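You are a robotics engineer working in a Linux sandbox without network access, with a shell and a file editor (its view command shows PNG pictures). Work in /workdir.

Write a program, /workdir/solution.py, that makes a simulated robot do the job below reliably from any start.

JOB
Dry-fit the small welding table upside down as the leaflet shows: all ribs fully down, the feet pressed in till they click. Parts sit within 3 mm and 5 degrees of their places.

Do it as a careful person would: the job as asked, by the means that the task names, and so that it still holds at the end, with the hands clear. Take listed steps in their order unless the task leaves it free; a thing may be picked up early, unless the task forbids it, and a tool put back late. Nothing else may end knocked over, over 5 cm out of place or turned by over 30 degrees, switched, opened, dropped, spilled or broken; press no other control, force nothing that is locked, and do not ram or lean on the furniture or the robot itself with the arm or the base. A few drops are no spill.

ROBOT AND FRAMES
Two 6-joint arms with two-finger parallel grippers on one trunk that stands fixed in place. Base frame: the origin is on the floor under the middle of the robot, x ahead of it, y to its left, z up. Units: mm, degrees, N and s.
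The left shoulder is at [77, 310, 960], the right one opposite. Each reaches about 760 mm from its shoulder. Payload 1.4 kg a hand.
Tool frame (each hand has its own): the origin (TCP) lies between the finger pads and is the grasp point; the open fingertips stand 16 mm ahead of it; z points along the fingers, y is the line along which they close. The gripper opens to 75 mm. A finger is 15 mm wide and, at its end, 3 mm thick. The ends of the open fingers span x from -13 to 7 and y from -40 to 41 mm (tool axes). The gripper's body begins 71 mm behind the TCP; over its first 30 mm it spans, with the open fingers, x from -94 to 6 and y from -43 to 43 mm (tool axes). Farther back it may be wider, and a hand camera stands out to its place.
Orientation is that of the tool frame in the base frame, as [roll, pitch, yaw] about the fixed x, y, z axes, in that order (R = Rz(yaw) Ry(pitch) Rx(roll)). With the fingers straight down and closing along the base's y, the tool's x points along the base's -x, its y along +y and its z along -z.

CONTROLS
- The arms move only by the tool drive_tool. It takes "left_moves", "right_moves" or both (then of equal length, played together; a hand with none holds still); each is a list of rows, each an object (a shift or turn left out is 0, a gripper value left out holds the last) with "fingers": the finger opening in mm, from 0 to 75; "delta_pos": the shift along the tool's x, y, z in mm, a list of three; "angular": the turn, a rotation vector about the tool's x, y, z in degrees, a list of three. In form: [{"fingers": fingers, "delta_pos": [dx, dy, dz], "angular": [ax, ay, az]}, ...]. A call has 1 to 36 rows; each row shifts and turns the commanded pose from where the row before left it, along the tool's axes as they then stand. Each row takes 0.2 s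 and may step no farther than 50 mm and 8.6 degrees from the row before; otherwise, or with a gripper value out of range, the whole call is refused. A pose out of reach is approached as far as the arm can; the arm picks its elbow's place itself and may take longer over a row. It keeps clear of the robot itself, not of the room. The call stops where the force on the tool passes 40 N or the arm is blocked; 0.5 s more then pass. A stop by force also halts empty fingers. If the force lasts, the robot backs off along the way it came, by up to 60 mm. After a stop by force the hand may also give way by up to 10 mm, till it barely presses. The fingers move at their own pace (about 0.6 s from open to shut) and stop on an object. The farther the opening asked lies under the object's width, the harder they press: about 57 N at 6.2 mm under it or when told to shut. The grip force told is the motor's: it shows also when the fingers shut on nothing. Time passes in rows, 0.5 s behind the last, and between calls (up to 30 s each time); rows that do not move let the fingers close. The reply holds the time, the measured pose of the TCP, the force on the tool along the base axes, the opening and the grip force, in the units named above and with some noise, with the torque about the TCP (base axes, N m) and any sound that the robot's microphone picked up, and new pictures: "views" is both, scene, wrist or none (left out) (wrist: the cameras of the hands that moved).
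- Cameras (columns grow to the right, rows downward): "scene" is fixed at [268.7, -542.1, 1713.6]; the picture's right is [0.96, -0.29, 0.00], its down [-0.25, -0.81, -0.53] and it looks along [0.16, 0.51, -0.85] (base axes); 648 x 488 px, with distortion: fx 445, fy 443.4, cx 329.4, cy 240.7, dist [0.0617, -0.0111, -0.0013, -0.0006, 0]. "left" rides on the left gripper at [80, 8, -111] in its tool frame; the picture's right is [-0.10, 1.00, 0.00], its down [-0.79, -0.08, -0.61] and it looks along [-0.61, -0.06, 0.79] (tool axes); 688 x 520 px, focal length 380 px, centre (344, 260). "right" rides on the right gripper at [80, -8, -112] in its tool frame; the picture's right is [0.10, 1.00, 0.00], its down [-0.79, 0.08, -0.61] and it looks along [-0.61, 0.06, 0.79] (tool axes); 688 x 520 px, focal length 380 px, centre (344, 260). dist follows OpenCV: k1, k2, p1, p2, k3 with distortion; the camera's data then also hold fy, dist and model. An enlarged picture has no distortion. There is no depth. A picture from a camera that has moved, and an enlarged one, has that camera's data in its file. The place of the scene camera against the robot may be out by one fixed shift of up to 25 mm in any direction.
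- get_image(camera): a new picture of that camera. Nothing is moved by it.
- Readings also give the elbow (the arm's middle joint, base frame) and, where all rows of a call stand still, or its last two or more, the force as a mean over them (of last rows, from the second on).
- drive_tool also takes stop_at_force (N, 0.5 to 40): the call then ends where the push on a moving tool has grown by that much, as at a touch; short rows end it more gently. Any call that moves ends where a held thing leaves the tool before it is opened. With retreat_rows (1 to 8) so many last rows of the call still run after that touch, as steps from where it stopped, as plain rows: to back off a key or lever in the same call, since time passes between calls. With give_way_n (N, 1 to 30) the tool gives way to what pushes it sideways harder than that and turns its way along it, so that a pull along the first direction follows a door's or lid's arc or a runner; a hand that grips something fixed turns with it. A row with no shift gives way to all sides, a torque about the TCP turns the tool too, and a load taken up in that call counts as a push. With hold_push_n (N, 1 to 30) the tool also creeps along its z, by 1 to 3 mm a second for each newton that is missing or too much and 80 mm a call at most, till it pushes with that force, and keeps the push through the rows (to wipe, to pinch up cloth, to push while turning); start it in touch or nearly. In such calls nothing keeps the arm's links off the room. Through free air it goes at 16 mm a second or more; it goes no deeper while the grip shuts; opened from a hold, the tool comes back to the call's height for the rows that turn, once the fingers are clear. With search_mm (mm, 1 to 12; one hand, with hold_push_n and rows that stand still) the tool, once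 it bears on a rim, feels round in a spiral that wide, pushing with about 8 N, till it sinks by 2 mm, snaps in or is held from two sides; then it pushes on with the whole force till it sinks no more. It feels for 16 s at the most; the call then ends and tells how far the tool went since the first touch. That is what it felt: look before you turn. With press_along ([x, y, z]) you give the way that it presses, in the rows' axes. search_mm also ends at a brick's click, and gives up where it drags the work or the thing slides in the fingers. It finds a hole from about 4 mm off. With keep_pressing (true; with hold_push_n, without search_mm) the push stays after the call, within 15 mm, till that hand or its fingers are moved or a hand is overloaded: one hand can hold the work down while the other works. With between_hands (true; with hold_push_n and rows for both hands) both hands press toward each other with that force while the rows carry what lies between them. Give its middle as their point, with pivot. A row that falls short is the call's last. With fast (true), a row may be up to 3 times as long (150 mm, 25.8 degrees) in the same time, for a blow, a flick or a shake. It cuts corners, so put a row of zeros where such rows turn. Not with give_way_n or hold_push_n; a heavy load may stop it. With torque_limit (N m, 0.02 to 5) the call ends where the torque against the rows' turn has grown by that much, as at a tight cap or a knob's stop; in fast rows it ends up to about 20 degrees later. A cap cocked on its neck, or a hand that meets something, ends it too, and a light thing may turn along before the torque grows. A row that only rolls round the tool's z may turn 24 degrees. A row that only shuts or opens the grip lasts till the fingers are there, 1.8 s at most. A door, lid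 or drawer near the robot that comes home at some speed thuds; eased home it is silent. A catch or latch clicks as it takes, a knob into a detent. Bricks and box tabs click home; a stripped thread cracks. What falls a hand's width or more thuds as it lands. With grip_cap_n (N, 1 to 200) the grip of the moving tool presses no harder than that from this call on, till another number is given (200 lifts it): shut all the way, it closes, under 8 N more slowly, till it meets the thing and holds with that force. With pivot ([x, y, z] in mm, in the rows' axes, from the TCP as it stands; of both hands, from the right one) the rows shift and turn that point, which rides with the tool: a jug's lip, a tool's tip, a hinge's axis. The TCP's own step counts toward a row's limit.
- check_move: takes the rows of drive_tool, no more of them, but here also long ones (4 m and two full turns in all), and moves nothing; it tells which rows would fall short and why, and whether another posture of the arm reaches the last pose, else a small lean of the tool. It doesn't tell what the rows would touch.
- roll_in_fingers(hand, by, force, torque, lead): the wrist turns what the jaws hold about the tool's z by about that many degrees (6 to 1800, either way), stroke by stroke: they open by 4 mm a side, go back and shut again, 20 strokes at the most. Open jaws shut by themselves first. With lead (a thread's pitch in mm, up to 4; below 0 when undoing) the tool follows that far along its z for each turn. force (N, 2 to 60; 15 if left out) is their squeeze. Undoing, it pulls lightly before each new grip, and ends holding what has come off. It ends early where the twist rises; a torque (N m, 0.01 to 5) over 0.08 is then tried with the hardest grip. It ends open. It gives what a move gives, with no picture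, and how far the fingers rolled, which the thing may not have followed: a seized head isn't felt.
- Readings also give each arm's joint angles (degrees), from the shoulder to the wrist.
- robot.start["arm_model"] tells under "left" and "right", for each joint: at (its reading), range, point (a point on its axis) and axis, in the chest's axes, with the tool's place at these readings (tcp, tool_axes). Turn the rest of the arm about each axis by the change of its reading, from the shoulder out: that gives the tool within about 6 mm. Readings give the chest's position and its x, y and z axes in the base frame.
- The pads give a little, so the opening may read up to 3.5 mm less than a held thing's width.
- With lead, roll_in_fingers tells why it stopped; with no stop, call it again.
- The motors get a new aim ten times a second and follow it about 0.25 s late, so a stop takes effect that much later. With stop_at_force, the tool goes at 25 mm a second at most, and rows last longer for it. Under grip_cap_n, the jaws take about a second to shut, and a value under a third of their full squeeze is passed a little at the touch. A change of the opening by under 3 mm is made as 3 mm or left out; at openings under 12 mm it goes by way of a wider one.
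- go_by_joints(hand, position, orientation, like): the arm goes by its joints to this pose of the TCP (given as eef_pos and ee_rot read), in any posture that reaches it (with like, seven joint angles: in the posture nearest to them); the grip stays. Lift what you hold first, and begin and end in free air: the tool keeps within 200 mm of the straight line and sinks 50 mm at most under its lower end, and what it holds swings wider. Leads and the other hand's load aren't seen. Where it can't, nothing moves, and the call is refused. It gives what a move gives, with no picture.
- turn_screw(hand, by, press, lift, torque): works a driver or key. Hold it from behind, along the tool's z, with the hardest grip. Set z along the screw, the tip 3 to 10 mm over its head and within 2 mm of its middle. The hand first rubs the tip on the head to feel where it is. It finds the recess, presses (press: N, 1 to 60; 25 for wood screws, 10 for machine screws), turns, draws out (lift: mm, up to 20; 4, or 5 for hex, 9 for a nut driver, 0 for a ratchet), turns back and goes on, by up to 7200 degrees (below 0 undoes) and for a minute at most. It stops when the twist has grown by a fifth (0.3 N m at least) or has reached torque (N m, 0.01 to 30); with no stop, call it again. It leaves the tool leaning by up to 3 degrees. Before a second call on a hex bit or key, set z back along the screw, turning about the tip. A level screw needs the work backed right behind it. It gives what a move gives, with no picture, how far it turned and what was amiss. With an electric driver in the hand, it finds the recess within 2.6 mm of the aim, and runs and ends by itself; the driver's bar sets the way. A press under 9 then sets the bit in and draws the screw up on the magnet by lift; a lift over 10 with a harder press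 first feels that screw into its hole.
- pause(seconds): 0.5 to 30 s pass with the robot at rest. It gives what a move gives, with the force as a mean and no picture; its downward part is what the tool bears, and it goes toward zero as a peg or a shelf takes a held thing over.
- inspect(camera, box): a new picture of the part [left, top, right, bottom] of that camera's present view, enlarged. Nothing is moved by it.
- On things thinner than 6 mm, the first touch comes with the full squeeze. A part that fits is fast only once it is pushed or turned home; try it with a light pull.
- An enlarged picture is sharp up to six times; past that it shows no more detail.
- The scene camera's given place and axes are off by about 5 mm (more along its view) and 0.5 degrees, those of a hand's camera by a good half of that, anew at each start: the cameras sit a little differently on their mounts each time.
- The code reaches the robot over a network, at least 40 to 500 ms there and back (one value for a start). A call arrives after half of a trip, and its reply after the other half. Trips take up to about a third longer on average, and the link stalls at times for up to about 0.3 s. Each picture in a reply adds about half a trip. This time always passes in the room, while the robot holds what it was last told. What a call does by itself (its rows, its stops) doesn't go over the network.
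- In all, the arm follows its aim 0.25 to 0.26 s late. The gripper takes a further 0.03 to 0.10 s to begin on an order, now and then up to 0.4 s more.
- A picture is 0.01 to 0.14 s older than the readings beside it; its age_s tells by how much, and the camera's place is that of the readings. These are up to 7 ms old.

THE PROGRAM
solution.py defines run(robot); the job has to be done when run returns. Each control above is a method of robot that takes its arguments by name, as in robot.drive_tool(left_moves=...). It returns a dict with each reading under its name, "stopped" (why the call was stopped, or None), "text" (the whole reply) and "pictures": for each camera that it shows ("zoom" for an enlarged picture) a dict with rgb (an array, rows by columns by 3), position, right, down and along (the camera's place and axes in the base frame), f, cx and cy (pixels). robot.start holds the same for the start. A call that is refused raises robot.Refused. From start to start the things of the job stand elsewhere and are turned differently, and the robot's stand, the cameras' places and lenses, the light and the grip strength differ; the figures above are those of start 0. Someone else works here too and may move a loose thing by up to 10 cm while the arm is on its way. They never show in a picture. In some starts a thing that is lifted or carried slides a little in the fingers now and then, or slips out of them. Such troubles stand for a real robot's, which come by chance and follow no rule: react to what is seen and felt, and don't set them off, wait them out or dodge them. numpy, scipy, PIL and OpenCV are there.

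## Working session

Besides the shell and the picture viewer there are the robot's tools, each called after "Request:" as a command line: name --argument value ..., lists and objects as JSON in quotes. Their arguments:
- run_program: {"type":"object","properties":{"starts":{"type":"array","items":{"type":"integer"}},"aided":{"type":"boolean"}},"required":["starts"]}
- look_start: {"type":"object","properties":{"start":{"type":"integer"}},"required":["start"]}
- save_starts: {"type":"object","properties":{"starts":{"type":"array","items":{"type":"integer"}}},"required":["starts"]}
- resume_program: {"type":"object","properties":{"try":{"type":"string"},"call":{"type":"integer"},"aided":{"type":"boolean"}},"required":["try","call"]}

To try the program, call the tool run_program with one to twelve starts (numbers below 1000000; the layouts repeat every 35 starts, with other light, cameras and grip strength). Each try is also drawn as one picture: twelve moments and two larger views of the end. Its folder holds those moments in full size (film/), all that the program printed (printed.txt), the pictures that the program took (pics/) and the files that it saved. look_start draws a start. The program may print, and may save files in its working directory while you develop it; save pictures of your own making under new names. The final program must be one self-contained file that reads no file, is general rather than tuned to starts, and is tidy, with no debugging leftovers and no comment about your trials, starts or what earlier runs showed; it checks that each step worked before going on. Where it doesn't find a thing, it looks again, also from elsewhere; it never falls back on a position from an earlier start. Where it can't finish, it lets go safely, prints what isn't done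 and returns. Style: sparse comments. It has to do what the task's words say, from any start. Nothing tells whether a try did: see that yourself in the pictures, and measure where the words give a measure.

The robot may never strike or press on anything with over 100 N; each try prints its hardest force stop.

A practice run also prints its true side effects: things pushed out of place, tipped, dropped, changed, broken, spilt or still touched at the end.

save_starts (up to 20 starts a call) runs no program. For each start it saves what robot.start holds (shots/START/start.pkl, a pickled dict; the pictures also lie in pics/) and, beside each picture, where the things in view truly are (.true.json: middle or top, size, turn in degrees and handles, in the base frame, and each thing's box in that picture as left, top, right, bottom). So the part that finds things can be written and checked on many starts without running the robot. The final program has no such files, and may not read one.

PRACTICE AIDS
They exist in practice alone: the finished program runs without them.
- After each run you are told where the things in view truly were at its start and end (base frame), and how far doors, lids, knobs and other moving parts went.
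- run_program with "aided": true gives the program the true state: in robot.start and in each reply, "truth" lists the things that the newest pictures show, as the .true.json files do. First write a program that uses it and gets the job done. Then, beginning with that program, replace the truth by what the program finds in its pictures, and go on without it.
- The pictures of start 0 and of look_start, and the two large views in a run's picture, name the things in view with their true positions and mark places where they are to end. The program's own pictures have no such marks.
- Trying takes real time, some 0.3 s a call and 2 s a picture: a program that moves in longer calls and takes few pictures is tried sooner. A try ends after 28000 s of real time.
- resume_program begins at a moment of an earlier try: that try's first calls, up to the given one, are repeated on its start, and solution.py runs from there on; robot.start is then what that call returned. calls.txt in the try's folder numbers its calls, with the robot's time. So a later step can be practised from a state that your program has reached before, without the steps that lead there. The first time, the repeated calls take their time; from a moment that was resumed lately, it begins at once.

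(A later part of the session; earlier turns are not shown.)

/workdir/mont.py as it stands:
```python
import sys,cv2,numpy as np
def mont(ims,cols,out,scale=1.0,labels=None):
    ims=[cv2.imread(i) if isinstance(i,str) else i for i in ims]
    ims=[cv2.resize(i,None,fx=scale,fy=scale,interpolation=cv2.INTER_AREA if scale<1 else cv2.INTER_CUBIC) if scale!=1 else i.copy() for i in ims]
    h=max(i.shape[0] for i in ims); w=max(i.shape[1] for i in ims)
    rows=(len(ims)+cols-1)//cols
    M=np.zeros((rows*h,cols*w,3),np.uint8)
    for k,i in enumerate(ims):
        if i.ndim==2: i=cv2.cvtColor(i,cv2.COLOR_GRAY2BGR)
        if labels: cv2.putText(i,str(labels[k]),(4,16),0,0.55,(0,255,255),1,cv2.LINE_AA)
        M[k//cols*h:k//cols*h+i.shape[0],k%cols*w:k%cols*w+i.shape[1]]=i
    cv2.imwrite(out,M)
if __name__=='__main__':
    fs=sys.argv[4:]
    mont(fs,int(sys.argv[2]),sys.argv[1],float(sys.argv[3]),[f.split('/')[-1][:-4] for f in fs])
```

Request:
run_program --starts '[52,53,54,55,56,57,58,59,60,61,62,63]'

```text
start 52: the program ran to its end; ended at 2552 s after 859 calls; force stops 0; side effects: none; picture: runs/035_start52/film.png
truly, at the start (base frame, mm): slotted table plate middle [499.0, -51.0, 743.0], turned -90.0 degrees; long tabbed rib middle [362.0, 264.0, 773.0], turned 13.0 degrees; long tabbed rib middle [370.0, 229.0, 773.0], turned 13.0 degrees; long tabbed rib middle [378.0, 194.0, 773.0], turned 13.0 degrees; long tabbed rib middle [386.0, 159.0, 773.0], turned 13.0 degrees; short cross rib middle [539.0, -243.0, 770.0], turned 2.0 degrees; short cross rib middle [540.0, -279.0, 770.0], turned 2.0 degrees; short cross rib middle [542.0, -315.0, 770.0], turned 2.0 degrees; short cross rib middle [543.0, -351.0, 770.0], turned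 2.0 degrees; short cross rib middle [544.0, -387.0, 770.0], turned 2.0 degrees; short cross rib middle [545.0, -423.0, 770.0], turned 2.0 degrees; square tube leg middle [331.0, 335.0, 800.0], turned 97.0 degrees; square tube leg middle [611.0, 354.0, 800.0], turned 30.0 degrees; square tube leg middle [586.0, 174.0, 800.0], turned 108.0 degrees; square tube leg middle [444.0, 399.0, 800.0], turned -169.0 degrees; push-in foot middle [349.0, -463.0, 752.0], turned 10.0 degrees
truly, at the end (base frame, mm): slotted table plate middle [360.0, -50.0, 743.0], turned -91.0 degrees; long tabbed rib middle [275.0, -48.0, 765.0], turned -91.0 degrees; long tabbed rib middle [311.0, -49.0, 765.0], turned -91.0 degrees; long tabbed rib middle [445.0, -51.0, 765.0], turned -91.0 degrees; long tabbed rib middle [409.0, -51.0, 765.0], turned -91.0 degrees; short cross rib middle [359.0, -83.0, 768.0], turned -1.0 degrees; short cross rib middle [360.0, -17.0, 768.0], turned -1.0 degrees; short cross rib middle [362.0, 85.0, 768.0], turned -1.0 degrees; short cross rib middle [361.0, 49.0, 768.0], turned -1.0 degrees; short cross rib middle [358.0, -149.0, 768.0], turned -1.0 degrees; short cross rib middle [358.0, -185.0, 768.0], turned -1.0 degrees; square tube leg middle [425.0, -168.0, 806.0], turned 89.0 degrees; square tube leg middle [294.0, 68.0, 806.0], turned -91.0 degrees; square tube leg middle [291.0, -165.0, 806.0], turned 89.0 degrees; square tube leg middle [429.0, 66.0, 806.0], turned 179.0 degrees; push-in foot middle [429.0, 66.0, 866.0], turned 179.0 degrees
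The table is dry-fitted.

start 53: the program ran to its end; ended at 3523 s after 1235 calls; force stops 0; side effects: st foot0 is still touched; picture: runs/035_start53/film.png
truly, at the start (base frame, mm): slotted table plate middle [481.0, -38.0, 743.0], turned 10.0 degrees; long tabbed rib middle [489.0, 347.0, 773.0], turned 3.0 degrees; long tabbed rib middle [492.0, 311.0, 773.0], turned 3.0 degrees; long tabbed rib middle [494.0, 275.0, 773.0], turned 3.0 degrees; long tabbed rib middle [496.0, 239.0, 773.0], turned 3.0 degrees; short cross rib middle [515.0, -205.0, 770.0], turned 1.0 degrees; short cross rib middle [515.0, -241.0, 770.0], turned 1.0 degrees; short cross rib middle [516.0, -277.0, 770.0], turned 1.0 degrees; short cross rib middle [517.0, -313.0, 770.0], turned 1.0 degrees; short cross rib middle [517.0, -349.0, 770.0], turned 1.0 degrees; short cross rib middle [518.0, -385.0, 770.0], turned 1.0 degrees; square tube leg middle [594.0, 155.0, 800.0], turned 25.0 degrees; square tube leg middle [539.0, 425.0, 800.0], turned 158.0 degrees; square tube leg middle [269.0, 258.0, 800.0], turned 171.0 degrees; square tube leg middle [394.0, 480.0, 800.0], turned -154.0 degrees; push-in foot middle [648.0, -264.0, 752.0], turned -101.0 degrees
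truly, at the end (base frame, mm): slotted table plate middle [378.0, -31.0, 743.0], turned 10.0 degrees; long tabbed rib middle [364.0, 53.0, 765.0], turned 10.0 degrees; long tabbed rib middle [370.0, 17.0, 765.0], turned 10.0 degrees; long tabbed rib middle [393.0, -115.0, 765.0], turned 10.0 degrees; long tabbed rib middle [386.0, -80.0, 765.0], turned 10.0 degrees; short cross rib middle [511.0, -8.0, 768.0], turned 100.0 degrees; short cross rib middle [476.0, -14.0, 768.0], turned 100.0 degrees; short cross rib middle [245.0, -54.0, 768.0], turned 100.0 degrees; short cross rib middle [280.0, -48.0, 768.0], turned 100.0 degrees; short cross rib middle [410.0, -25.0, 768.0], turned 100.0 degrees; short cross rib middle [345.0, -36.0, 768.0], turned 100.0 degrees; square tube leg middle [251.0, 15.0, 806.0], turned -80.0 degrees; square tube leg middle [275.0, -117.0, 806.0], turned 100.0 degrees; square tube leg middle [504.0, -77.0, 806.0], turned 100.0 degrees; square tube leg middle [482.0, 55.0, 806.0], turned -170.0 degrees; push-in foot middle [278.0, -119.0, 890.0], turned -170.0 degrees
                  ~~^~~
ZeroDivisionError: division by zero

start 54: the program ran to its end; ended at 1426 s after 596 calls; force stops 0; side effects: st long2 on the floor; picture: runs/035_start54/film.png
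truly, at the start (base frame, mm): slotted table plate middle [478.0, -110.0, 743.0], turned 176.0 degrees; long tabbed rib middle [421.0, 297.0, 773.0], turned 8.0 degrees; long tabbed rib middle [426.0, 262.0, 773.0], turned 8.0 degrees; long tabbed rib middle [431.0, 226.0, 773.0], turned 8.0 degrees; long tabbed rib middle [436.0, 190.0, 773.0], turned 8.0 degrees; short cross rib middle [499.0, -256.0, 770.0], turned -2.0 degrees; short cross rib middle [498.0, -292.0, 770.0], turned -2.0 degrees; short cross rib middle [497.0, -328.0, 770.0], turned -2.0 degrees; short cross rib middle [496.0, -364.0, 770.0], turned -2.0 degrees; short cross rib middle [495.0, -400.0, 770.0], turned -2.0 degrees; short cross rib middle [494.0, -436.0, 770.0], turned -2.0 degrees; square tube leg middle [474.0, 364.0, 800.0], turned 120.0 degrees; square tube leg middle [560.0, 387.0, 800.0], turned 53.0 degrees; square tube leg middle [624.0, 104.0, 800.0], turned 1.0 degrees; square tube leg middle [483.0, 97.0, 800.0], turned -106.0 degrees; push-in foot middle [283.0, -59.0, 752.0], turned -175.0 degrees
truly, at the end (base frame, mm): slotted table plate middle [377.0, -46.0, 743.0], turned 176.0 degrees; long tabbed rib middle [374.0, -96.0, 765.0], turned -3.0 degrees; long tabbed rib middle [383.0, 39.0, 765.0], turned -3.0 degrees; long tabbed rib middle [380.0, 3.0, 765.0], turned -4.0 degrees; short cross rib middle [499.0, -256.0, 770.0], turned -2.0 degrees; short cross rib middle [498.0, -292.0, 770.0], turned -2.0 degrees; short cross rib middle [497.0, -328.0, 770.0], turned -2.0 degrees; short cross rib middle [496.0, -364.0, 770.0], turned -2.0 degrees; short cross rib middle [495.0, -400.0, 770.0], turned -2.0 degrees; short cross rib middle [494.0, -436.0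, 770.0], turned -2.0 degrees; square tube leg middle [474.0, 364.0, 800.0], turned 120.0 degrees; square tube leg middle [560.0, 387.0, 800.0], turned 53.0 degrees; square tube leg middle [624.0, 104.0, 800.0], turned 1.0 degrees; square tube leg middle [483.0, 97.0, 800.0], turned -106.0 degrees; push-in foot middle [340.0, -256.0, 752.0], turned 60.0 degrees; push-in foot middle [328.0, -400.0, 752.0], turned -173.0 degrees
                  ~~^~~
ZeroDivisionError: division by zero

start 55: the program ran to its end; ended at 3317 s after 1146 calls; force stops 0; side effects: st foot2 on the floor; picture: runs/035_start55/film.png
truly, at the start (base frame, mm): slotted table plate middle [472.0, -63.0, 743.0], turned 93.0 degrees; long tabbed rib middle [480.0, 244.0, 773.0], turned -1.0 degrees; long tabbed rib middle [479.0, 208.0, 773.0], turned -1.0 degrees; long tabbed rib middle [478.0, 172.0, 773.0], turned -1.0 degrees; long tabbed rib middle [478.0, 136.0, 773.0], turned -1.0 degrees; short cross rib middle [499.0, -311.0, 770.0], turned 0.0 degrees; short cross rib middle [499.0, -347.0, 770.0], turned 0.0 degrees; short cross rib middle [499.0, -383.0, 770.0], turned 0.0 degrees; short cross rib middle [498.0, -419.0, 770.0], turned 0.0 degrees; short cross rib middle [498.0, -455.0, 770.0], turned 0.0 degrees; short cross rib middle [498.0, -491.0, 770.0], turned 0.0 degrees; square tube leg middle [559.0, 306.0, 800.0], turned -58.0 degrees; square tube leg middle [630.0, 340.0, 800.0], turned -74.0 degrees; square tube leg middle [296.0, 216.0, 800.0], turned 68.0 degrees; square tube leg middle [533.0, 424.0, 800.0], turned -15.0 degrees; push-in foot middle [378.0, -272.0, 752.0], turned -125.0 degrees
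truly, at the end (base frame, mm): slotted table plate middle [468.0, -62.0, 743.0], turned 93.0 degrees; long tabbed rib middle [419.0, -64.0, 765.0], turned -87.0 degrees; long tabbed rib middle [383.0, -66.0, 765.0], turned -87.0 degrees; long tabbed rib middle [517.0, -60.0, 765.0], turned -87.0 degrees; long tabbed rib middle [553.0, -58.0, 765.0], turned -87.0 degrees; short cross rib middle [463.0, 37.0, 768.0], turned 3.0 degrees; short cross rib middle [469.0, -95.0, 768.0], turned 3.0 degrees; short cross rib middle [466.0, -29.0, 768.0], turned 3.0 degrees; short cross rib middle [474.0, -197.0, 768.0], turned 3.0 degrees; short cross rib middle [472.0, -161.0, 768.0], turned 3.0 degrees; short cross rib middle [462.0, 73.0, 768.0], turned 3.0 degrees; square tube leg middle [406.0, -182.0, 806.0], turned -178.0 degrees; square tube leg middle [395.0, 52.0, 806.0], turned -87.0 degrees; square tube leg middle [540.0, -176.0, 806.0], turned 93.0 degrees; square tube leg middle [530.0, 58.0, 806.0], turned 3.0 degrees; push-in foot middle [540.0, -176.0, 866.0], turned -87.0 degrees
                  ~~^~~
ZeroDivisionError: division by zero

start 56: the program ran to its end; ended at 2164 s after 789 calls; force stops 0; side effects: none; picture: runs/035_start56/film.png
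truly, at the start (base frame, mm): slotted table plate middle [464.0, -67.0, 743.0], turned 3.0 degrees; long tabbed rib middle [432.0, 210.0, 773.0], turned -13.0 degrees; long tabbed rib middle [423.0, 175.0, 773.0], turned -13.0 degrees; long tabbed rib middle [415.0, 140.0, 773.0], turned -13.0 degrees; long tabbed rib middle [407.0, 105.0, 773.0], turned -13.0 degrees; short cross rib middle [529.0, -290.0, 770.0], turned 7.0 degrees; short cross rib middle [534.0, -326.0, 770.0], turned 7.0 degrees; short cross rib middle [538.0, -361.0, 770.0], turned 7.0 degrees; short cross rib middle [543.0, -397.0, 770.0], turned 7.0 degrees; short cross rib middle [547.0, -433.0, 770.0], turned 7.0 degrees; short cross rib middle [552.0, -469.0, 770.0], turned 7.0 degrees; square tube leg middle [469.0, 286.0, 800.0], turned 20.0 degrees; square tube leg middle [537.0, 443.0, 800.0], turned 3.0 degrees; square tube leg middle [593.0, 414.0, 800.0], turned -54.0 degrees; push-in foot middle [527.0, -213.0, 752.0], turned -8.0 degrees; push-in foot middle [449.0, -530.0, 752.0], turned -51.0 degrees
truly, at the end (base frame, mm): slotted table plate middle [444.0, -51.0, 743.0], turned -12.0 degrees; long tabbed rib middle [461.0, 32.0, 765.0], turned -12.0 degrees; long tabbed rib middle [454.0, -3.0, 765.0], turned -12.0 degrees; long tabbed rib middle [427.0, -134.0, 765.0], turned -12.0 degrees; long tabbed rib middle [434.0, -99.0, 765.0], turned -12.0 degrees; short cross rib middle [518.0, -235.0, 742.0], turned 17.0 degrees; short cross rib middle [476.0, -58.0, 768.0], turned 78.0 degrees; short cross rib middle [411.0, -44.0, 768.0], turned 78.0 degrees; short cross rib middle [576.0, -79.0, 768.0], turned 78.0 degrees; short cross rib middle [541.0, -71.0, 768.0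], turned 78.0 degrees; short cross rib middle [347.0, -31.0, 768.0], turned 78.0 degrees; square tube leg middle [469.0, 286.0, 800.0], turned 20.0 degrees; square tube leg middle [537.0, 443.0, 800.0], turned 3.0 degrees; square tube leg middle [593.0, 414.0, 800.0], turned -54.0 degrees; square tube leg middle [291.0, 363.0, 800.0], turned -45.0 degrees; push-in foot middle [508.0, -181.0, 755.0], turned 7.0 degrees
                  ~~^~~
ZeroDivisionError: division by zero

start 57: the program ran to its end; ended at 2176 s after 736 calls; force stops 0; side effects: none; picture: runs/035_start57/film.png
truly, at the start (base frame, mm): slotted table plate middle [457.0, -70.0, 743.0], turned -159.0 degrees; long tabbed rib middle [454.0, 265.0, 773.0], turned -2.0 degrees; long tabbed rib middle [453.0, 229.0, 773.0], turned -2.0 degrees; long tabbed rib middle [452.0, 193.0, 773.0], turned -2.0 degrees; long tabbed rib middle [451.0, 157.0, 773.0], turned -2.0 degrees; short cross rib middle [571.0, -277.0, 770.0], turned 3.0 degrees; short cross rib middle [573.0, -313.0, 770.0], turned 3.0 degrees; short cross rib middle [574.0, -349.0, 770.0], turned 3.0 degrees; short cross rib middle [576.0, -385.0, 770.0], turned 3.0 degrees; short cross rib middle [578.0, -421.0, 770.0], turned 3.0 degrees; short cross rib middle [580.0, -457.0, 770.0], turned 3.0 degrees; square tube leg middle [452.0, 323.0, 800.0], turned -110.0 degrees; square tube leg middle [347.0, 388.0, 800.0], turned 98.0 degrees; square tube leg middle [265.0, 204.0, 800.0], turned 122.0 degrees; push-in foot middle [323.0, -375.0, 752.0], turned 121.0 degrees; push-in foot middle [439.0, -355.0, 752.0], turned 82.0 degrees
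truly, at the end (base frame, mm): slotted table plate middle [370.0, -12.0, 743.0], turned 171.0 degrees; long tabbed rib middle [357.0, -96.0, 765.0], turned -9.0 degrees; long tabbed rib middle [382.0, 72.0, 765.0], turned -9.0 degrees; long tabbed rib middle [377.0, 36.0, 765.0], turned -9.0 degrees; long tabbed rib middle [362.0, -61.0, 765.0], turned -9.0 degrees; short cross rib middle [402.0, -17.0, 768.0], turned 81.0 degrees; short cross rib middle [337.0, -8.0, 768.0], turned 81.0 degrees; short cross rib middle [503.0, -33.0, 768.0], turned 81.0 degrees; short cross rib middle [467.0, -27.0, 768.0], turned 81.0 degrees; short cross rib middle [271.0, 2.0, 768.0], turned 81.0 degrees; short cross rib middle [236.0, 8.0, 768.0], turned 81.0 degrees; square tube leg middle [495.0, 36.0, 806.0], turned -99.0 degrees; square tube leg middle [474.0, -96.0, 806.0], turned -9.0 degrees; square tube leg middle [264.0, 71.0, 806.0], turned 81.0 degrees; square tube leg middle [244.0, -61.0, 806.0], turned -9.0 degrees; push-in foot middle [244.0, -61.0, 866.0], turned 171.0 degrees
The table is dry-fitted.

start 58: the program ran to its end; ended at 2017 s after 729 calls; force stops 0; side effects: none; picture: runs/035_start58/film.png
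truly, at the start (base frame, mm): slotted table plate middle [465.0, -52.0, 743.0], turned 179.0 degrees; long tabbed rib middle [376.0, 247.0, 773.0], turned 5.0 degrees; long tabbed rib middle [379.0, 211.0, 773.0], turned 5.0 degrees; long tabbed rib middle [382.0, 175.0, 773.0], turned 5.0 degrees; long tabbed rib middle [385.0, 139.0, 773.0], turned 5.0 degrees; short cross rib middle [504.0, -234.0, 770.0], turned 28.0 degrees; short cross rib middle [521.0, -265.0, 770.0], turned 28.0 degrees; short cross rib middle [538.0, -297.0, 770.0], turned 28.0 degrees; short cross rib middle [555.0, -329.0, 770.0], turned 28.0 degrees; short cross rib middle [572.0, -360.0, 770.0], turned 28.0 degrees; short cross rib middle [590.0, -392.0, 770.0], turned 28.0 degrees; square tube leg middle [506.0, 347.0, 800.0], turned 113.0 degrees; square tube leg middle [567.0, 333.0, 800.0], turned -61.0 degrees; square tube leg middle [616.0, 181.0, 800.0], turned -60.0 degrees; square tube leg middle [337.0, 494.0, 800.0], turned -54.0 degrees; push-in foot middle [419.0, -520.0, 752.0], turned -115.0 degrees
truly, at the end (base frame, mm): slotted table plate middle [361.0, -21.0, 743.0], turned 180.0 degrees; long tabbed rib middle [362.0, 63.0, 765.0], turned -1.0 degrees; long tabbed rib middle [361.0, 28.0, 765.0], turned -1.0 degrees; long tabbed rib middle [361.0, -71.0, 765.0], turned -1.0 degrees; long tabbed rib middle [360.0, -106.0, 765.0], turned 0.0 degrees; short cross rib middle [394.0, -22.0, 768.0], turned 89.0 degrees; short cross rib middle [328.0, -21.0, 768.0], turned 89.0 degrees; short cross rib middle [496.0, -23.0, 768.0], turned 89.0 degrees; short cross rib middle [262.0, -21.0, 768.0], turned 89.0 degrees; short cross rib middle [460.0, -22.0, 768.0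], turned 89.0 degrees; short cross rib middle [226.0, -20.0, 768.0], turned 89.0 degrees; square tube leg middle [477.0, -90.0, 806.0], turned 89.0 degrees; square tube leg middle [245.0, 47.0, 806.0], turned 179.0 degrees; square tube leg middle [244.0, -87.0, 806.0], turned 179.0 degrees; square tube leg middle [479.0, 44.0, 806.0], turned -91.0 degrees; push-in foot middle [479.0, 44.0, 866.0], turned -90.0 degrees
The table is dry-fitted.

start 59: the program ran to its end; ended at 3729 s after 1122 calls; force stops 0; side effects: st foot2 on the floor; picture: runs/035_start59/film.png
truly, at the start (base frame, mm): slotted table plate middle [450.0, -74.0, 743.0], turned -91.0 degrees; long tabbed rib middle [476.0, 227.0, 773.0], turned 2.0 degrees; long tabbed rib middle [477.0, 191.0, 773.0], turned 2.0 degrees; long tabbed rib middle [478.0, 155.0, 773.0], turned 2.0 degrees; long tabbed rib middle [480.0, 119.0, 773.0], turned 2.0 degrees; short cross rib middle [515.0, -299.0, 770.0], turned 21.0 degrees; short cross rib middle [528.0, -333.0, 770.0], turned 21.0 degrees; short cross rib middle [541.0, -366.0, 770.0], turned 21.0 degrees; short cross rib middle [554.0, -400.0, 770.0], turned 21.0 degrees; short cross rib middle [567.0, -433.0, 770.0], turned 21.0 degrees; short cross rib middle [579.0, -467.0, 770.0], turned 21.0 degrees; square tube leg middle [295.0, 372.0, 800.0], turned 132.0 degrees; square tube leg middle [495.0, 290.0, 800.0], turned 73.0 degrees; square tube leg middle [622.0, 355.0, 800.0], turned -107.0 degrees; square tube leg middle [659.0, 240.0, 800.0], turned -111.0 degrees; push-in foot middle [372.0, -374.0, 752.0], turned -126.0 degrees
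truly, at the end (base frame, mm): slotted table plate middle [447.0, -75.0, 743.0], turned -92.0 degrees; long tabbed rib middle [361.0, -72.0, 765.0], turned -92.0 degrees; long tabbed rib middle [496.0, -76.0, 765.0], turned -92.0 degrees; long tabbed rib middle [397.0, -73.0, 765.0], turned -92.0 degrees; long tabbed rib middle [531.0, -77.0, 765.0], turned 88.0 degrees; short cross rib middle [447.0, -42.0, 768.0], turned -2.0 degrees; short cross rib middle [445.0, -108.0, 768.0], turned -2.0 degrees; short cross rib middle [450.0, 61.0, 768.0], turned -2.0 degrees; short cross rib middle [449.0, 24.0, 768.0], turned -2.0 degrees; short cross rib middle [443.0, -174.0, 768.0], turned -2.0 degrees; short cross rib middle [442.0, -210.0, 768.0], turned -2.0 degrees; square tube leg middle [517.0, 41.0, 806.0], turned 178.0 degrees; square tube leg middle [509.0, -194.0, 806.0], turned -2.0 degrees; square tube leg middle [382.0, 45.0, 806.0], turned -92.0 degrees; square tube leg middle [375.0, -190.0, 806.0], turned 177.0 degrees; push-in foot middle [382.0, 45.0, 866.0], turned 178.0 degrees
                  ~~^~~
ZeroDivisionError: division by zero

start 60: the program ran to its end; ended at 2204 s after 733 calls; force stops 0; side effects: none; picture: runs/035_start60/film.png
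truly, at the start (base frame, mm): slotted table plate middle [396.0, 1.0, 743.0], turned -10.0 degrees; long tabbed rib middle [437.0, 278.0, 773.0], turned -6.0 degrees; long tabbed rib middle [434.0, 242.0, 773.0], turned -6.0 degrees; long tabbed rib middle [430.0, 207.0, 773.0], turned -6.0 degrees; long tabbed rib middle [426.0, 171.0, 773.0], turned -6.0 degrees; short cross rib middle [488.0, -256.0, 770.0], turned -6.0 degrees; short cross rib middle [484.0, -292.0, 770.0], turned -6.0 degrees; short cross rib middle [481.0, -328.0, 770.0], turned -6.0 degrees; short cross rib middle [477.0, -364.0, 770.0], turned -6.0 degrees; short cross rib middle [474.0, -400.0, 770.0], turned -6.0 degrees; short cross rib middle [470.0, -436.0, 770.0], turned -6.0 degrees; square tube leg middle [336.0, 386.0, 800.0], turned 89.0 degrees; square tube leg middle [252.0, 397.0, 800.0], turned 62.0 degrees; square tube leg middle [436.0, 402.0, 800.0], turned -97.0 degrees; square tube leg middle [230.0, 310.0, 800.0], turned 15.0 degrees; push-in foot middle [284.0, -533.0, 752.0], turned -20.0 degrees
truly, at the end (base frame, mm): slotted table plate middle [396.0, 2.0, 743.0], turned -10.0 degrees; long tabbed rib middle [410.0, 85.0, 765.0], turned -10.0 degrees; long tabbed rib middle [404.0, 50.0, 765.0], turned -10.0 degrees; long tabbed rib middle [381.0, -82.0, 765.0], turned -10.0 degrees; long tabbed rib middle [387.0, -47.0, 765.0], turned -10.0 degrees; short cross rib middle [263.0, 24.0, 768.0], turned 80.0 degrees; short cross rib middle [298.0, 18.0, 768.0], turned 80.0 degrees; short cross rib middle [428.0, -4.0, 768.0], turned 80.0 degrees; short cross rib middle [363.0, 7.0, 768.0], turned 80.0 degrees; short cross rib middle [529.0, -22.0, 768.0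], turned 80.0 degrees; short cross rib middle [493.0, -16.0, 768.0], turned 80.0 degrees; square tube leg middle [500.0, -85.0, 806.0], turned -10.0 degrees; square tube leg middle [292.0, 87.0, 806.0], turned -10.0 degrees; square tube leg middle [523.0, 48.0, 806.0], turned -100.0 degrees; square tube leg middle [269.0, -44.0, 806.0], turned -100.0 degrees; push-in foot middle [500.0, -85.0, 866.0], turned -9.0 degrees
The table is dry-fitted.

start 61: the program ran to its end; ended at 2519 s after 857 calls; force stops 0; side effects: none; picture: runs/035_start61/film.png
truly, at the start (base frame, mm): slotted table plate middle [414.0, -66.0, 743.0], turned -86.0 degrees; long tabbed rib middle [410.0, 243.0, 773.0], turned 0.0 degrees; long tabbed rib middle [410.0, 207.0, 773.0], turned 0.0 degrees; long tabbed rib middle [410.0, 171.0, 773.0], turned 0.0 degrees; long tabbed rib middle [410.0, 135.0, 773.0], turned 0.0 degrees; short cross rib middle [474.0, -286.0, 770.0], turned 20.0 degrees; short cross rib middle [486.0, -320.0, 770.0], turned 20.0 degrees; short cross rib middle [499.0, -353.0, 770.0], turned 20.0 degrees; short cross rib middle [511.0, -387.0, 770.0], turned 20.0 degrees; short cross rib middle [523.0, -421.0, 770.0], turned 20.0 degrees; short cross rib middle [536.0, -455.0, 770.0], turned 20.0 degrees; square tube leg middle [212.0, 99.0, 800.0], turned -154.0 degrees; square tube leg middle [410.0, 301.0, 800.0], turned 10.0 degrees; square tube leg middle [569.0, 102.0, 800.0], turned 179.0 degrees; square tube leg middle [230.0, 336.0, 800.0], turned 121.0 degrees; push-in foot middle [232.0, -126.0, 752.0], turned 153.0 degrees
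truly, at the end (base frame, mm): slotted table plate middle [413.0, -66.0, 743.0], turned -86.0 degrees; long tabbed rib middle [328.0, -72.0, 765.0], turned -85.0 degrees; long tabbed rib middle [364.0, -69.0, 765.0], turned -86.0 degrees; long tabbed rib middle [498.0, -59.0, 765.0], turned -86.0 degrees; long tabbed rib middle [462.0, -62.0, 765.0], turned -86.0 degrees; short cross rib middle [416.0, -99.0, 768.0], turned 4.0 degrees; short cross rib middle [411.0, -33.0, 768.0], turned 4.0 degrees; short cross rib middle [424.0, -200.0, 768.0], turned 4.0 degrees; short cross rib middle [421.0, -165.0, 768.0], turned 4.0 degrees; short cross rib middle [405.0, 33.0, 768.0], turned 4.0 degrees; short cross rib middle [403.0, 69.0, 768.0], turned 4.0 degrees; square tube leg middle [489.0, -177.0, 806.0], turned 95.0 degrees; square tube leg middle [471.0, 56.0, 806.0], turned 4.0 degrees; square tube leg middle [355.0, -188.0, 806.0], turned 94.0 degrees; square tube leg middle [337.0, 46.0, 806.0], turned 4.0 degrees; push-in foot middle [337.0, 46.0, 866.0], turned -176.0 degrees
The table is dry-fitted.

start 62: the program ran to its end; ended at 2753 s after 970 calls; force stops 0; side effects: st long0 is still touched; picture: runs/035_start62/film.png
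truly, at the start (base frame, mm): slotted table plate middle [462.0, -38.0, 743.0], turned -89.0 degrees; long tabbed rib middle [411.0, 269.0, 773.0], turned 10.0 degrees; long tabbed rib middle [417.0, 233.0, 773.0], turned 10.0 degrees; long tabbed rib middle [424.0, 198.0, 773.0], turned 10.0 degrees; long tabbed rib middle [430.0, 162.0, 773.0], turned 10.0 degrees; short cross rib middle [508.0, -262.0, 770.0], turned 25.0 degrees; short cross rib middle [523.0, -295.0, 770.0], turned 25.0 degrees; short cross rib middle [539.0, -328.0, 770.0], turned 25.0 degrees; short cross rib middle [554.0, -360.0, 770.0], turned 25.0 degrees; short cross rib middle [570.0, -393.0, 770.0], turned 25.0 degrees; short cross rib middle [585.0, -425.0, 770.0], turned 25.0 degrees; square tube leg middle [362.0, 336.0, 800.0], turned -28.0 degrees; square tube leg middle [371.0, 417.0, 800.0], turned -63.0 degrees; square tube leg middle [654.0, 325.0, 800.0], turned -36.0 degrees; square tube leg middle [558.0, 415.0, 800.0], turned 136.0 degrees; push-in foot middle [328.0, -303.0, 752.0], turned -98.0 degrees
truly, at the end (base frame, mm): slotted table plate middle [461.0, -38.0, 743.0], turned -90.0 degrees; long tabbed rib middle [412.0, -38.0, 769.0], turned -90.0 degrees; long tabbed rib middle [511.0, -38.0, 768.0], turned -90.0 degrees; long tabbed rib middle [546.0, -38.0, 765.0], turned 90.0 degrees; long tabbed rib middle [445.0, 91.0, 748.0], turned 24.0 degrees; short cross rib middle [508.0, -262.0, 770.0], turned 25.0 degrees; short cross rib middle [523.0, -295.0, 770.0], turned 25.0 degrees; short cross rib middle [539.0, -328.0, 770.0], turned 25.0 degrees; short cross rib middle [554.0, -360.0, 770.0], turned 25.0 degrees; short cross rib middle [570.0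, -393.0, 770.0], turned 25.0 degrees; short cross rib middle [585.0, -425.0, 770.0], turned 25.0 degrees; square tube leg middle [362.0, 336.0, 800.0], turned -28.0 degrees; square tube leg middle [371.0, 417.0, 800.0], turned -63.0 degrees; square tube leg middle [654.0, 325.0, 800.0], turned -36.0 degrees; square tube leg middle [558.0, 415.0, 800.0], turned 136.0 degrees; push-in foot middle [328.0, -303.0, 752.0], turned -98.0 degrees
                  ~~^~~
ZeroDivisionError: division by zero

start 63: the program ran to its end; ended at 2308 s after 841 calls; force stops 0; side effects: none; picture: runs/035_start63/film.png
truly, at the start (base frame, mm): slotted table plate middle [543.0, 16.0, 743.0], turned -91.0 degrees; long tabbed rib middle [507.0, 327.0, 773.0], turned 7.0 degrees; long tabbed rib middle [512.0, 291.0, 773.0], turned 7.0 degrees; long tabbed rib middle [516.0, 255.0, 773.0], turned 7.0 degrees; long tabbed rib middle [520.0, 220.0, 773.0], turned 7.0 degrees; short cross rib middle [526.0, -187.0, 770.0], turned 0.0 degrees; short cross rib middle [526.0, -223.0, 770.0], turned 0.0 degrees; short cross rib middle [526.0, -259.0, 770.0], turned 0.0 degrees; short cross rib middle [526.0, -295.0, 770.0], turned 0.0 degrees; short cross rib middle [526.0, -331.0, 770.0], turned 0.0 degrees; short cross rib middle [526.0, -367.0, 770.0], turned 0.0 degrees; square tube leg middle [336.0, 125.0, 800.0], turned 92.0 degrees; square tube leg middle [509.0, 387.0, 800.0], turned 162.0 degrees; square tube leg middle [645.0, 459.0, 800.0], turned 167.0 degrees; square tube leg middle [489.0, 462.0, 800.0], turned -66.0 degrees; push-in foot middle [412.0, -406.0, 752.0], turned 130.0 degrees
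truly, at the end (base frame, mm): slotted table plate middle [500.0, 18.0, 743.0], turned -75.0 degrees; long tabbed rib middle [417.0, -3.0, 765.0], turned -75.0 degrees; long tabbed rib middle [547.0, 31.0, 765.0], turned -75.0 degrees; long tabbed rib middle [452.0, 6.0, 765.0], turned -75.0 degrees; long tabbed rib middle [582.0, 40.0, 765.0], turned -75.0 degrees; short cross rib middle [474.0, 114.0, 768.0], turned 15.0 degrees; short cross rib middle [465.0, 149.0, 768.0], turned -165.0 degrees; short cross rib middle [491.0, 50.0, 768.0], turned 15.0 degrees; short cross rib middle [508.0, -14.0, 768.0], turned 15.0 degrees; short cross rib middle [533.0, -113.0, 768.0], turned 15.0 degrees; short cross rib middle [524.0, -78.0, 768.0], turned 15.0 degrees; square tube leg middle [594.0, -78.0, 806.0], turned 15.0 degrees; square tube leg middle [464.0, -112.0, 806.0], turned 105.0 degrees; square tube leg middle [405.0, 115.0, 806.0], turned 105.0 degrees; square tube leg middle [535.0, 149.0, 806.0], turned -75.0 degrees; push-in foot middle [594.0, -78.0, 866.0], turned 105.0 degrees
The table is dry-fitted.
```

```bash
cd /workdir; cat > R <<'E'
#!/bin/bash
# R run start : recovery story
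f=/workdir/runs/$(printf %03d $1)_start$2/log.txt
echo "== $2 ins $(grep -c ' seen ' $f)"; awk '/ FORCED /{printf "\n%s F-%s %d,%d,%d ", $1,$4,substr($5,2),$6,$7} / TROUBLE Lost/{printf "L@%s ", $6} / SEEK /{printf "S(%d %.2f %d|%d,%d,%d|%d) ", $5,$6,$7,substr($8,2),$9,$10,$11} / HOP .* False [0-9.]+ \[[^]]*\] False/{printf "R%d ", $7} / offered /{printf "H "} / TROUBLE [^L]/{s=$0; sub(/.*TROUBLE /,"",s); sub(/\[<.*/,"",s); gsub(/Trouble|[()\047]/,"",s); printf "!%s:%s ", $1, substr(s,1,28)} END{print ""}' $f | cut -c1-${W:-420}
E
chmod +x R; for s in 52 53 54 55 56 57 58 59 60 61 62 63; do ./R 35 $s | grep -v '^$'; done
```

```text
== 52 ins 18
197 F-cross 516,-274,877 L@insert S(277 0.98 517|534,-273,769|0) 
381 F-leg 429,74,889 L@insert S(226 0.94 260|513,162,754|89) S(145 0.84 257|610,181,800|0) R7 H 
598 F-foot 479,-340,945 L@insert S(-12 0.78 75|263,-345,752|2) S(78 0.82 133|631,-561,754|74) R27 S(109 0.78 218|367,-380,755|88) R5 H S(113 0.80 219|372,-375,755|74) R4 H S(96 0.77 214|372,-375,755|74) R4 H 
== 53 ins 40
89 F-long 477,360,852 L@insert S(316 0.89 918|471,358,774|0) 
141 F-long 378,-74,800 L@insert S(500 0.87 970|374,-75,771|0) 
245 F-cross 406,-22,851 L@insert S(323 0.91 626|443,-47,786|78) R11 H 
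642 F-foot 263,-112,907 L@insert S(9 0.80 176|267,-221,769|95) !736:Jammeda part does not go in  !825:Jammeda part does not go in  L@stand_up S(110 0.80 216|415,-386,752|74) R4 H !953:Jammeda part does not go in  !1040:Jammeda part does not go in  !1137:Jammeda part does not go in  !1235:Jammeda part does not go in  
== 54 ins 3
130 F-long 378,-3,778 L@insert S(-163 0.87 362|377,35,764|0) 
154 F-long 379,-2,801 L@insert S(397 0.91 943|374,0,765|0) 
203 F-long 369,-103,803 L@insert S(639 0.93 1084|366,-97,771|0) S(-82 0.76 466|374,0,770|179) !260:a part or its place is out o !308:a part or its place is out o !356:a part or its place is out o !404:a part or its place is out o !452:a part or its place is out o !500:a part or its place is out o !548:a part or its place is out o !596:a part or its place is out o 
== 55 ins 17
161 F-cross 472,-92,849 L@insert S(308 0.87 745|472,-131,791|89) R8 H 
353 F-cross 508,-343,1035 L@insert S(355 0.84 606|526,-381,788|0) 
405 F-leg 543,-161,878 L@insert S(143 0.84 383|565,-163,804|89) R7 H 
659 F-foot 453,-439,932 L@insert S(-14 0.79 65|276,-332,749|0) S(-54 0.50 172|564,-434,781|146) !718:a part was not found  S(-13 0.65 143|559,-424,775|147) S(-82 0.51 176|433,-346,776|10) S(-48 0.47 144|461,-459,777|71) S(-46 0.50 187|566,-415,781|21) !808:a part was not found  S(-9 0.60 139|426,-425,777|165) S(-51 0.47 166|429,-387,798|42) S(-92 0.40 203|441,-430,795|15) S(-40 0.51 184|438,-417,779|6) !898:a part wa
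== 56 ins 11
!121:the part or the plate is out 
185 F-long 424,168,815 L@pick S(456 0.93 947|418,170,772|0) 
284 F-cross 483,-247,1060 L@insert S(292 0.78 604|506,-239,742|90) S(39 0.69 184|498,-184,753|17) !453:a part or its place is out o !501:a part or its place is out o !549:a part or its place is out o !597:a part or its place is out o !645:a part or its place is out o !693:a part or its place is out o !741:a part or its place is out o !789:a part or its place is out o 
== 57 ins 18
244 F-cross 555,-366,913 L@insert S(198 0.85 561|558,-366,769|0) 
383 F-leg 410,321,952 L@insert S(45 0.73 382|424,299,760|93) R11 H 
497 F-leg 275,169,832 L@insert S(251 0.92 348|270,196,800|0) 
592 F-foot 426,-261,797 L@insert S(90 0.76 208|407,-273,751|1) 
== 58 ins 19
288 F-cross 541,-326,946 L@insert S(176 0.82 541|565,-345,776|59) R21 H 
617 F-foot 444,-277,853 L@insert S(131 0.86 203|404,-345,755|89) R5 H 
== 59 ins 17
138 F-long 471,165,849 L@insert S(572 0.89 859|479,209,790|0) 
489 F-foot 599,-324,895 L@insert S(58 0.68 237|577,-411,760|1) 
577 F-foot 422,-287,903 L@insert S(63 0.72 178|343,-355,754|75) R5 H 
664 F-foot 453,-352,934 L@insert S(-50 0.51 169|473,-307,764|17) S(-86 0.44 227|517,-429,781|92) !693:a part was not found  S(-10 0.59 142|590,-357,779|130) S(-55 0.53 189|473,-303,764|2) S(-31 0.54 113|452,-328,808|38) S(-43 0.53 186|604,-354,782|174) !783:a part was not found  S(-5 0.61 122|593,-358,776|150) S(-36 0.56 174|460,-361,788|76) S(-90 0.40 182|517,-423,773|82) S(-27 0.54 132|485,-408,793|3) !873:a part w
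== 60 ins 18
416 F-leg 274,-40,880 L@insert S(3 0.91 156|273,-39,806|0) S(-55 0.40 123|211,30,800|3) !446:a part was not found  S(2 0.87 204|291,94,805|179) S(96 0.84 259|271,-39,806|0) !516:no free way  !519:no free way  
621 F-foot 299,-530,772 L@pick S(87 0.75 205|297,-527,752|3) 
== 61 ins 19
57 F-long 416,164,847 L@insert S(-62 0.69 889|403,170,773|0) 
204 F-cross 410,-97,816 L@insert S(218 0.93 478|408,-98,767|0) 
392 F-leg 405,-43,1003 L@insert S(80 0.79 300|426,0,793|57) 
491 F-leg 472,-37,943 L@insert S(135 0.86 204|525,72,754|89) R11 
562 F-leg 343,182,947 L@insert S(-63 0.38 109|292,-17,804|5) S(-28 0.80 168|463,56,805|0) !591:a part was not found  S(251 0.94 296|456,317,754|89) R5 H L@pick S(71 0.76 177|253,-56,752|3) 
== 62 ins 42
L@insert S(565 0.94 735|443,71,748|89) L@insert S(460 0.84 903|432,214,791|0) !212:Jammeda part does not go in  !299:Jammeda part does not go in  !381:Jammeda part does not go in  !459:Jammeda part does not go in  !620:Jammeda part does not go in  !703:Jammeda part does not go in  !787:Jammeda part does not go in  !876:Jammeda part does not go in  !970:Jammeda part does not go in  
== 63 ins 20
134 F-long 450,2,800 L@insert S(-14 0.79 908|449,2,766|0) 
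235 F-cross 526,-336,852 L@insert S(124 0.77 572|521,-335,772|1) 
482 F-leg 536,144,879 L@insert S(56 0.91 142|533,144,805|0) !505:no free way  !507:no free way  
576 F-leg 516,387,884 L@insert S(156 0.85 272|508,384,801|0) 
630 F-leg 615,445,930 L@insert S(197 0.74 442|550,424,755|89) R7 H 
```

```bash
cd /workdir && W=140 ./L 35 54 'SEEK|HOP|review|FORCED|TROUBLE|check|seen' 1000 | awk '$1>=154 && $1<=265' | grep -v 'review \(cross\|leg\|foot\)'; echo; W=140 ./L 35 62 'SEEK|HOP|REPLY|TROUBLE|check' 1000 | awk '$1>=54 && $1<=225'; ls runs/035_start62/film | head -20 | tr '\n' ' '
```

```text
154 416 FORCED long [379.1 -2.8 801.7]
156 418 TROUBLE Lost long insert
169 463 review long 0.95 [0.4 0.2 0.1 -0.3 -0.2 -0.2]
169 463 SEEK long 397.94 0.91 943.28 [374.7 -0.9 765.7] 0.09
169 463 review long 0.95 [-0.0 -0.0 0.0 0.0 -0.0 -0.0]
169 463 review long 0.90 [-0.0 -0.0 -0.0 0.0 0.0 -0.0]
169 463 HOP long left True 4.84 [374.7 -0.8 790.2] [374.7 -1.0 790.0] [-1.7 -20.0] 5.00 [0.0 0.0 0.0]
191 556 seen [-0.6 -0.0 0.2 -0.3 0.2 -0.0]
196 567 check long False 0.94 148.07 [-0.3 0.1 0.1 0.1 0.1 -0.0] #60 #61
196 567 check long True 0.94 215.44 [-0.4 0.1 0.3 -1.4 0.1 0.0] #60 #61
196 567 HOP long left True 5.62 [416.9 293.2 797.5] [368.3 -99.2 790.0] [-1.7 -20.0] 5.00 [0.0 0.0 0.0]
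203 596 FORCED long [369.2 -103.4 803.2]
205 598 TROUBLE Lost long insert
219 645 SEEK long 639.90 0.93 1084.28 [366.1 -97.6 771.3] 0.29
219 645 review long 0.93 [0.0 -0.0 -0.0 0.0 -0.0 -0.0]
219 645 HOP long right True 4.03 [366.1 -97.7 795.8] [368.3 -99.2 790.0] [-0.9 -10.0] 5.00 [0.0 0.0 0.0]
242 737 seen [-0.1 -0.3 0.1 0.5 0.0 -0.1]
247 748 check long False 0.91 143.97 [0.1 -0.1 0.0 0.0 -0.0 0.0] #76 #77
247 748 check long True 0.95 141.66 [-0.0 -0.1 0.3 1.3 0.0 0.1] #76 #77
260 792 SEEK long -82.63 0.76 466.13 [374.6 -0.6 770.1] 179.57
260 792 review long 0.69 [-0.1 -0.2 0.0 0.3 0.0 0.0]
260 792 TROUBLE Trouble('a part or its place is out of reach') [] 

60 140 REPLY drive_tool stopped in row 7 (right hand): the held thing left the tool; the commanded pose is now the measured one stopped in r
62 142 TROUBLE Lost long insert
76 190 SEEK long 565.60 0.94 735.09 [443.5 71.3 748.3] 89.99
76 190 HOP long right True 20.98 [426.4 182.2 797.0] [540.6 -57.0 790.0] [-17.2 -40.0] 5.00 [0.0 0.0 0.0]
116 325 check long False 0.84 184.54 [-0.1 0.2 0.1 -0.2 0.0 0.1] #41 #42
116 325 check long True 0.84 183.28 [-0.1 0.2 0.1 -0.2 0.0 0.1] #41 #42
116 325 HOP long left True 11.00 [421.1 217.7 797.0] [504.2 -56.0 790.0] [-3.2 -40.0] 5.00 [0.0 0.0 0.0]
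124 356 REPLY drive_tool stopped in row 7 (left hand): the held thing left the tool; the commanded pose is now the measured one stopped in r
126 358 TROUBLE Lost long insert
140 403 SEEK long 460.57 0.84 903.81 [432.8 214.2 791.4] 0.03
140 403 HOP long left True 10.63 [432.6 214.2 815.9] [504.2 -56.0 790.0] [-3.2 -40.0] 5.00 [0.0 0.0 0.0]
212 626 TROUBLE Jammed('a part does not go in') [<FrameSummary file solution.py, line 2091 in insert>] 
222 662 HOP long left True 11.46 [416.5 254.9 797.8] [503.2 -56.3 790.0] [-17.2 -40.0] 5.00 [0.0 0.0 0.0]
00_0s.png 01_55s.png 02_128s.png 03_236s.png 04_383s.png 05_610s.png 06_992s.png 07_1231s.png 08_1528s.png 09_1883s.png 10_2320s.png 11_2753s.png 
```

```bash
cd /workdir && W=150 ./L 35 54 . 1000 | awk '$1>=122 && $1<=147' | grep -v review; ls runs/035_start54/pics | grep png | sed -n '34,46p' | tr '\n' ' '; python mont.py v/m.png 3 0.6 $(ls runs/035_start54/pics/*.png | sed -n '37,42p') runs/035_start62/film/03_236s.png runs/035_start62/film/11*.png runs/035_start56/film/11*.png
```

```text
122 283 spot long 0.91 81.53 0.89 [0.6 -0.7 0.8 0.1 -0.3 0.1] #37
123 287   still [-0.8 -0.3 -1.1] [-0.7 0.2 2.6 -2.6 0.4 1.4]
124 292 at grasp [1.0 1.2 1.1 -0.2 0.4 0.0]
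125 293 gripped 4.80 [0.9 1.0 1.0 -0.1 0.4 -0.1]
126 295 go left 51 18.20
127 303 watch 3.18 0.97 0.83 [317.2 -308.9 987.8]
129 303 plate 0.99 185.45 0.25 [-0.1 -0.0 -0.1 -0.0 0.0 -0.0] [-0.0 -0.0 -0.0] #39
129 303 plate 0.93 192.06 1.39 [0.1 -0.6 -0.3 -0.0 -0.1 0.0] [-0.2 -0.3 -0.0] #38
129 303 held long 0.96 104.18 [-0.4 0.1 0.7 -0.3 -0.0 0.1] [0.2 0.2 0.2 0.2 0.1 0.1] #38 #39
130 306 FORCED long [378.8 -3.6 778.0]
132 308 TROUBLE Lost long insert
132 308 go left 68 26.38
133 314 go right 53 40.00
136 323 go right 23 40.00
138 330 go right 44 40.00
140 337 go right 48 40.00
142 344 go right 28 40.00
144 350 go right 27 40.00
146 356 SEEK long -163.47 0.87 362.92 [377.4 35.8 764.8] 0.87
146 356 HOP long left True 3.65 [431.3 187.5 797.0] [374.7 -1.0 790.0] [-1.7 -20.0] 5.00 [0.0 0.0 0.0]
146 356 go right 60 40.00
147 390 go left 47 18.86
135_left.png 136_right.png 142_left.png 143_right.png 148_left.png 149_right.png 151_left.png 158_left.png 159_right.png 167_right.png 170_right.png 172_right.png 174_right.png 
```

View /workdir/v/m.png

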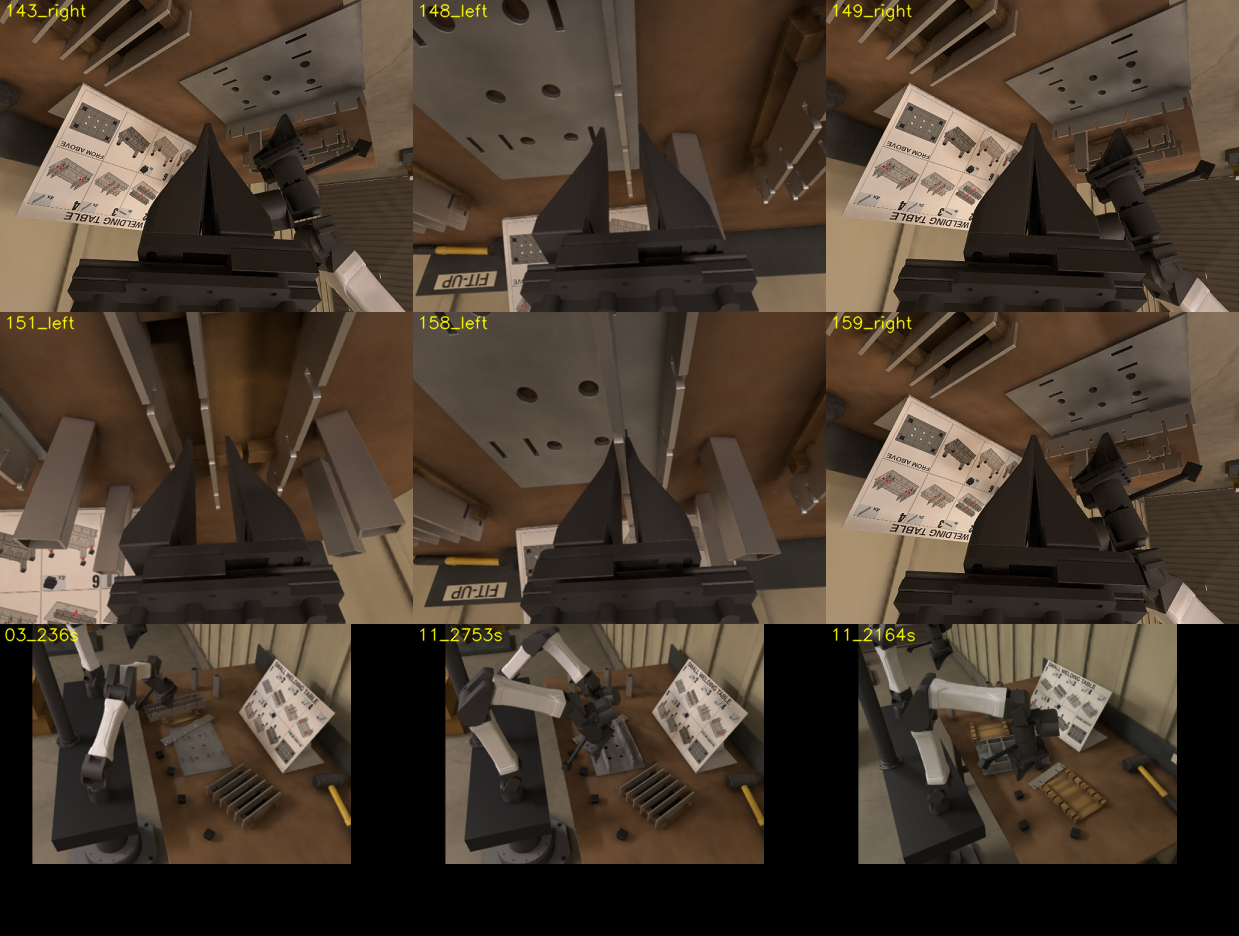

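```bash
cd /workdir && python mont.py v/m.png 3 0.7 runs/035_start54/pics/{167,172,176}_right.png $(ls runs/035_start62/pics/*.png | sed -n '28,32p' | sed -n '1p;3p;5p'); grep -n "go_by_joints\|drive_tool" runs/035_start54/calls.txt | sed -n '100,102p' | cut -c1-100; sed -n '158,166p' runs/035_start54/calls.txt | cut -c1-200
```

```text
143:143 350.1 s drive_tool
145:145 356.2 s drive_tool
147:147 390.0 s drive_tool
158 430.3 s drive_tool
159 430.4 s get_image
160 436.9 s drive_tool
161 436.9 s get_image
162 443.8 s drive_tool
163 443.8 s get_image
164 450.9 s drive_tool
165 450.9 s get_image
166 457.0 s drive_tool[ WARN:0@0.024] global loadsave.cpp:275 findDecoder imread_('runs/035_start54/pics/176_right.png'): can't open/read file: check file path/integrity
Traceback (most recent call last):
  File "/workdir/mont.py", line 15, in <module>
    mont(fs,int(sys.argv[2]),sys.argv[1],float(sys.argv[3]),[f.split('/')[-1][:-4] for f in fs])
    ~~~~^^^^^^^^^^^^^^^^^^^^^^^^^^^^^^^^^^^^^^^^^^^^^^^^^^^^^^^^^^^^^^^^^^^^^^^^^^^^^^^^^^^^^^^^
  File "/workdir/mont.py", line 4, in mont
    ims=[cv2.resize(i,None,fx=scale,fy=scale,interpolation=cv2.INTER_AREA if scale<1 else cv2.INTER_CUBIC) if scale!=1 else i.copy() for i in ims]
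         ~~~~~~~~~~^^^^^^^^^^^^^^^^^^^^^^^^^^^^^^^^^^^^^^^^^^^^^^^^^^^^^^^^^^^^^^^^^^^^^^^^^^^^^^^^^^^^^^^
cv2.error: OpenCV(4.12.0) /io/opencv/modules/imgproc/src/resize.cpp:4208: error: (-215:Assertion failed) !ssize.empty() in function 'resize'
```

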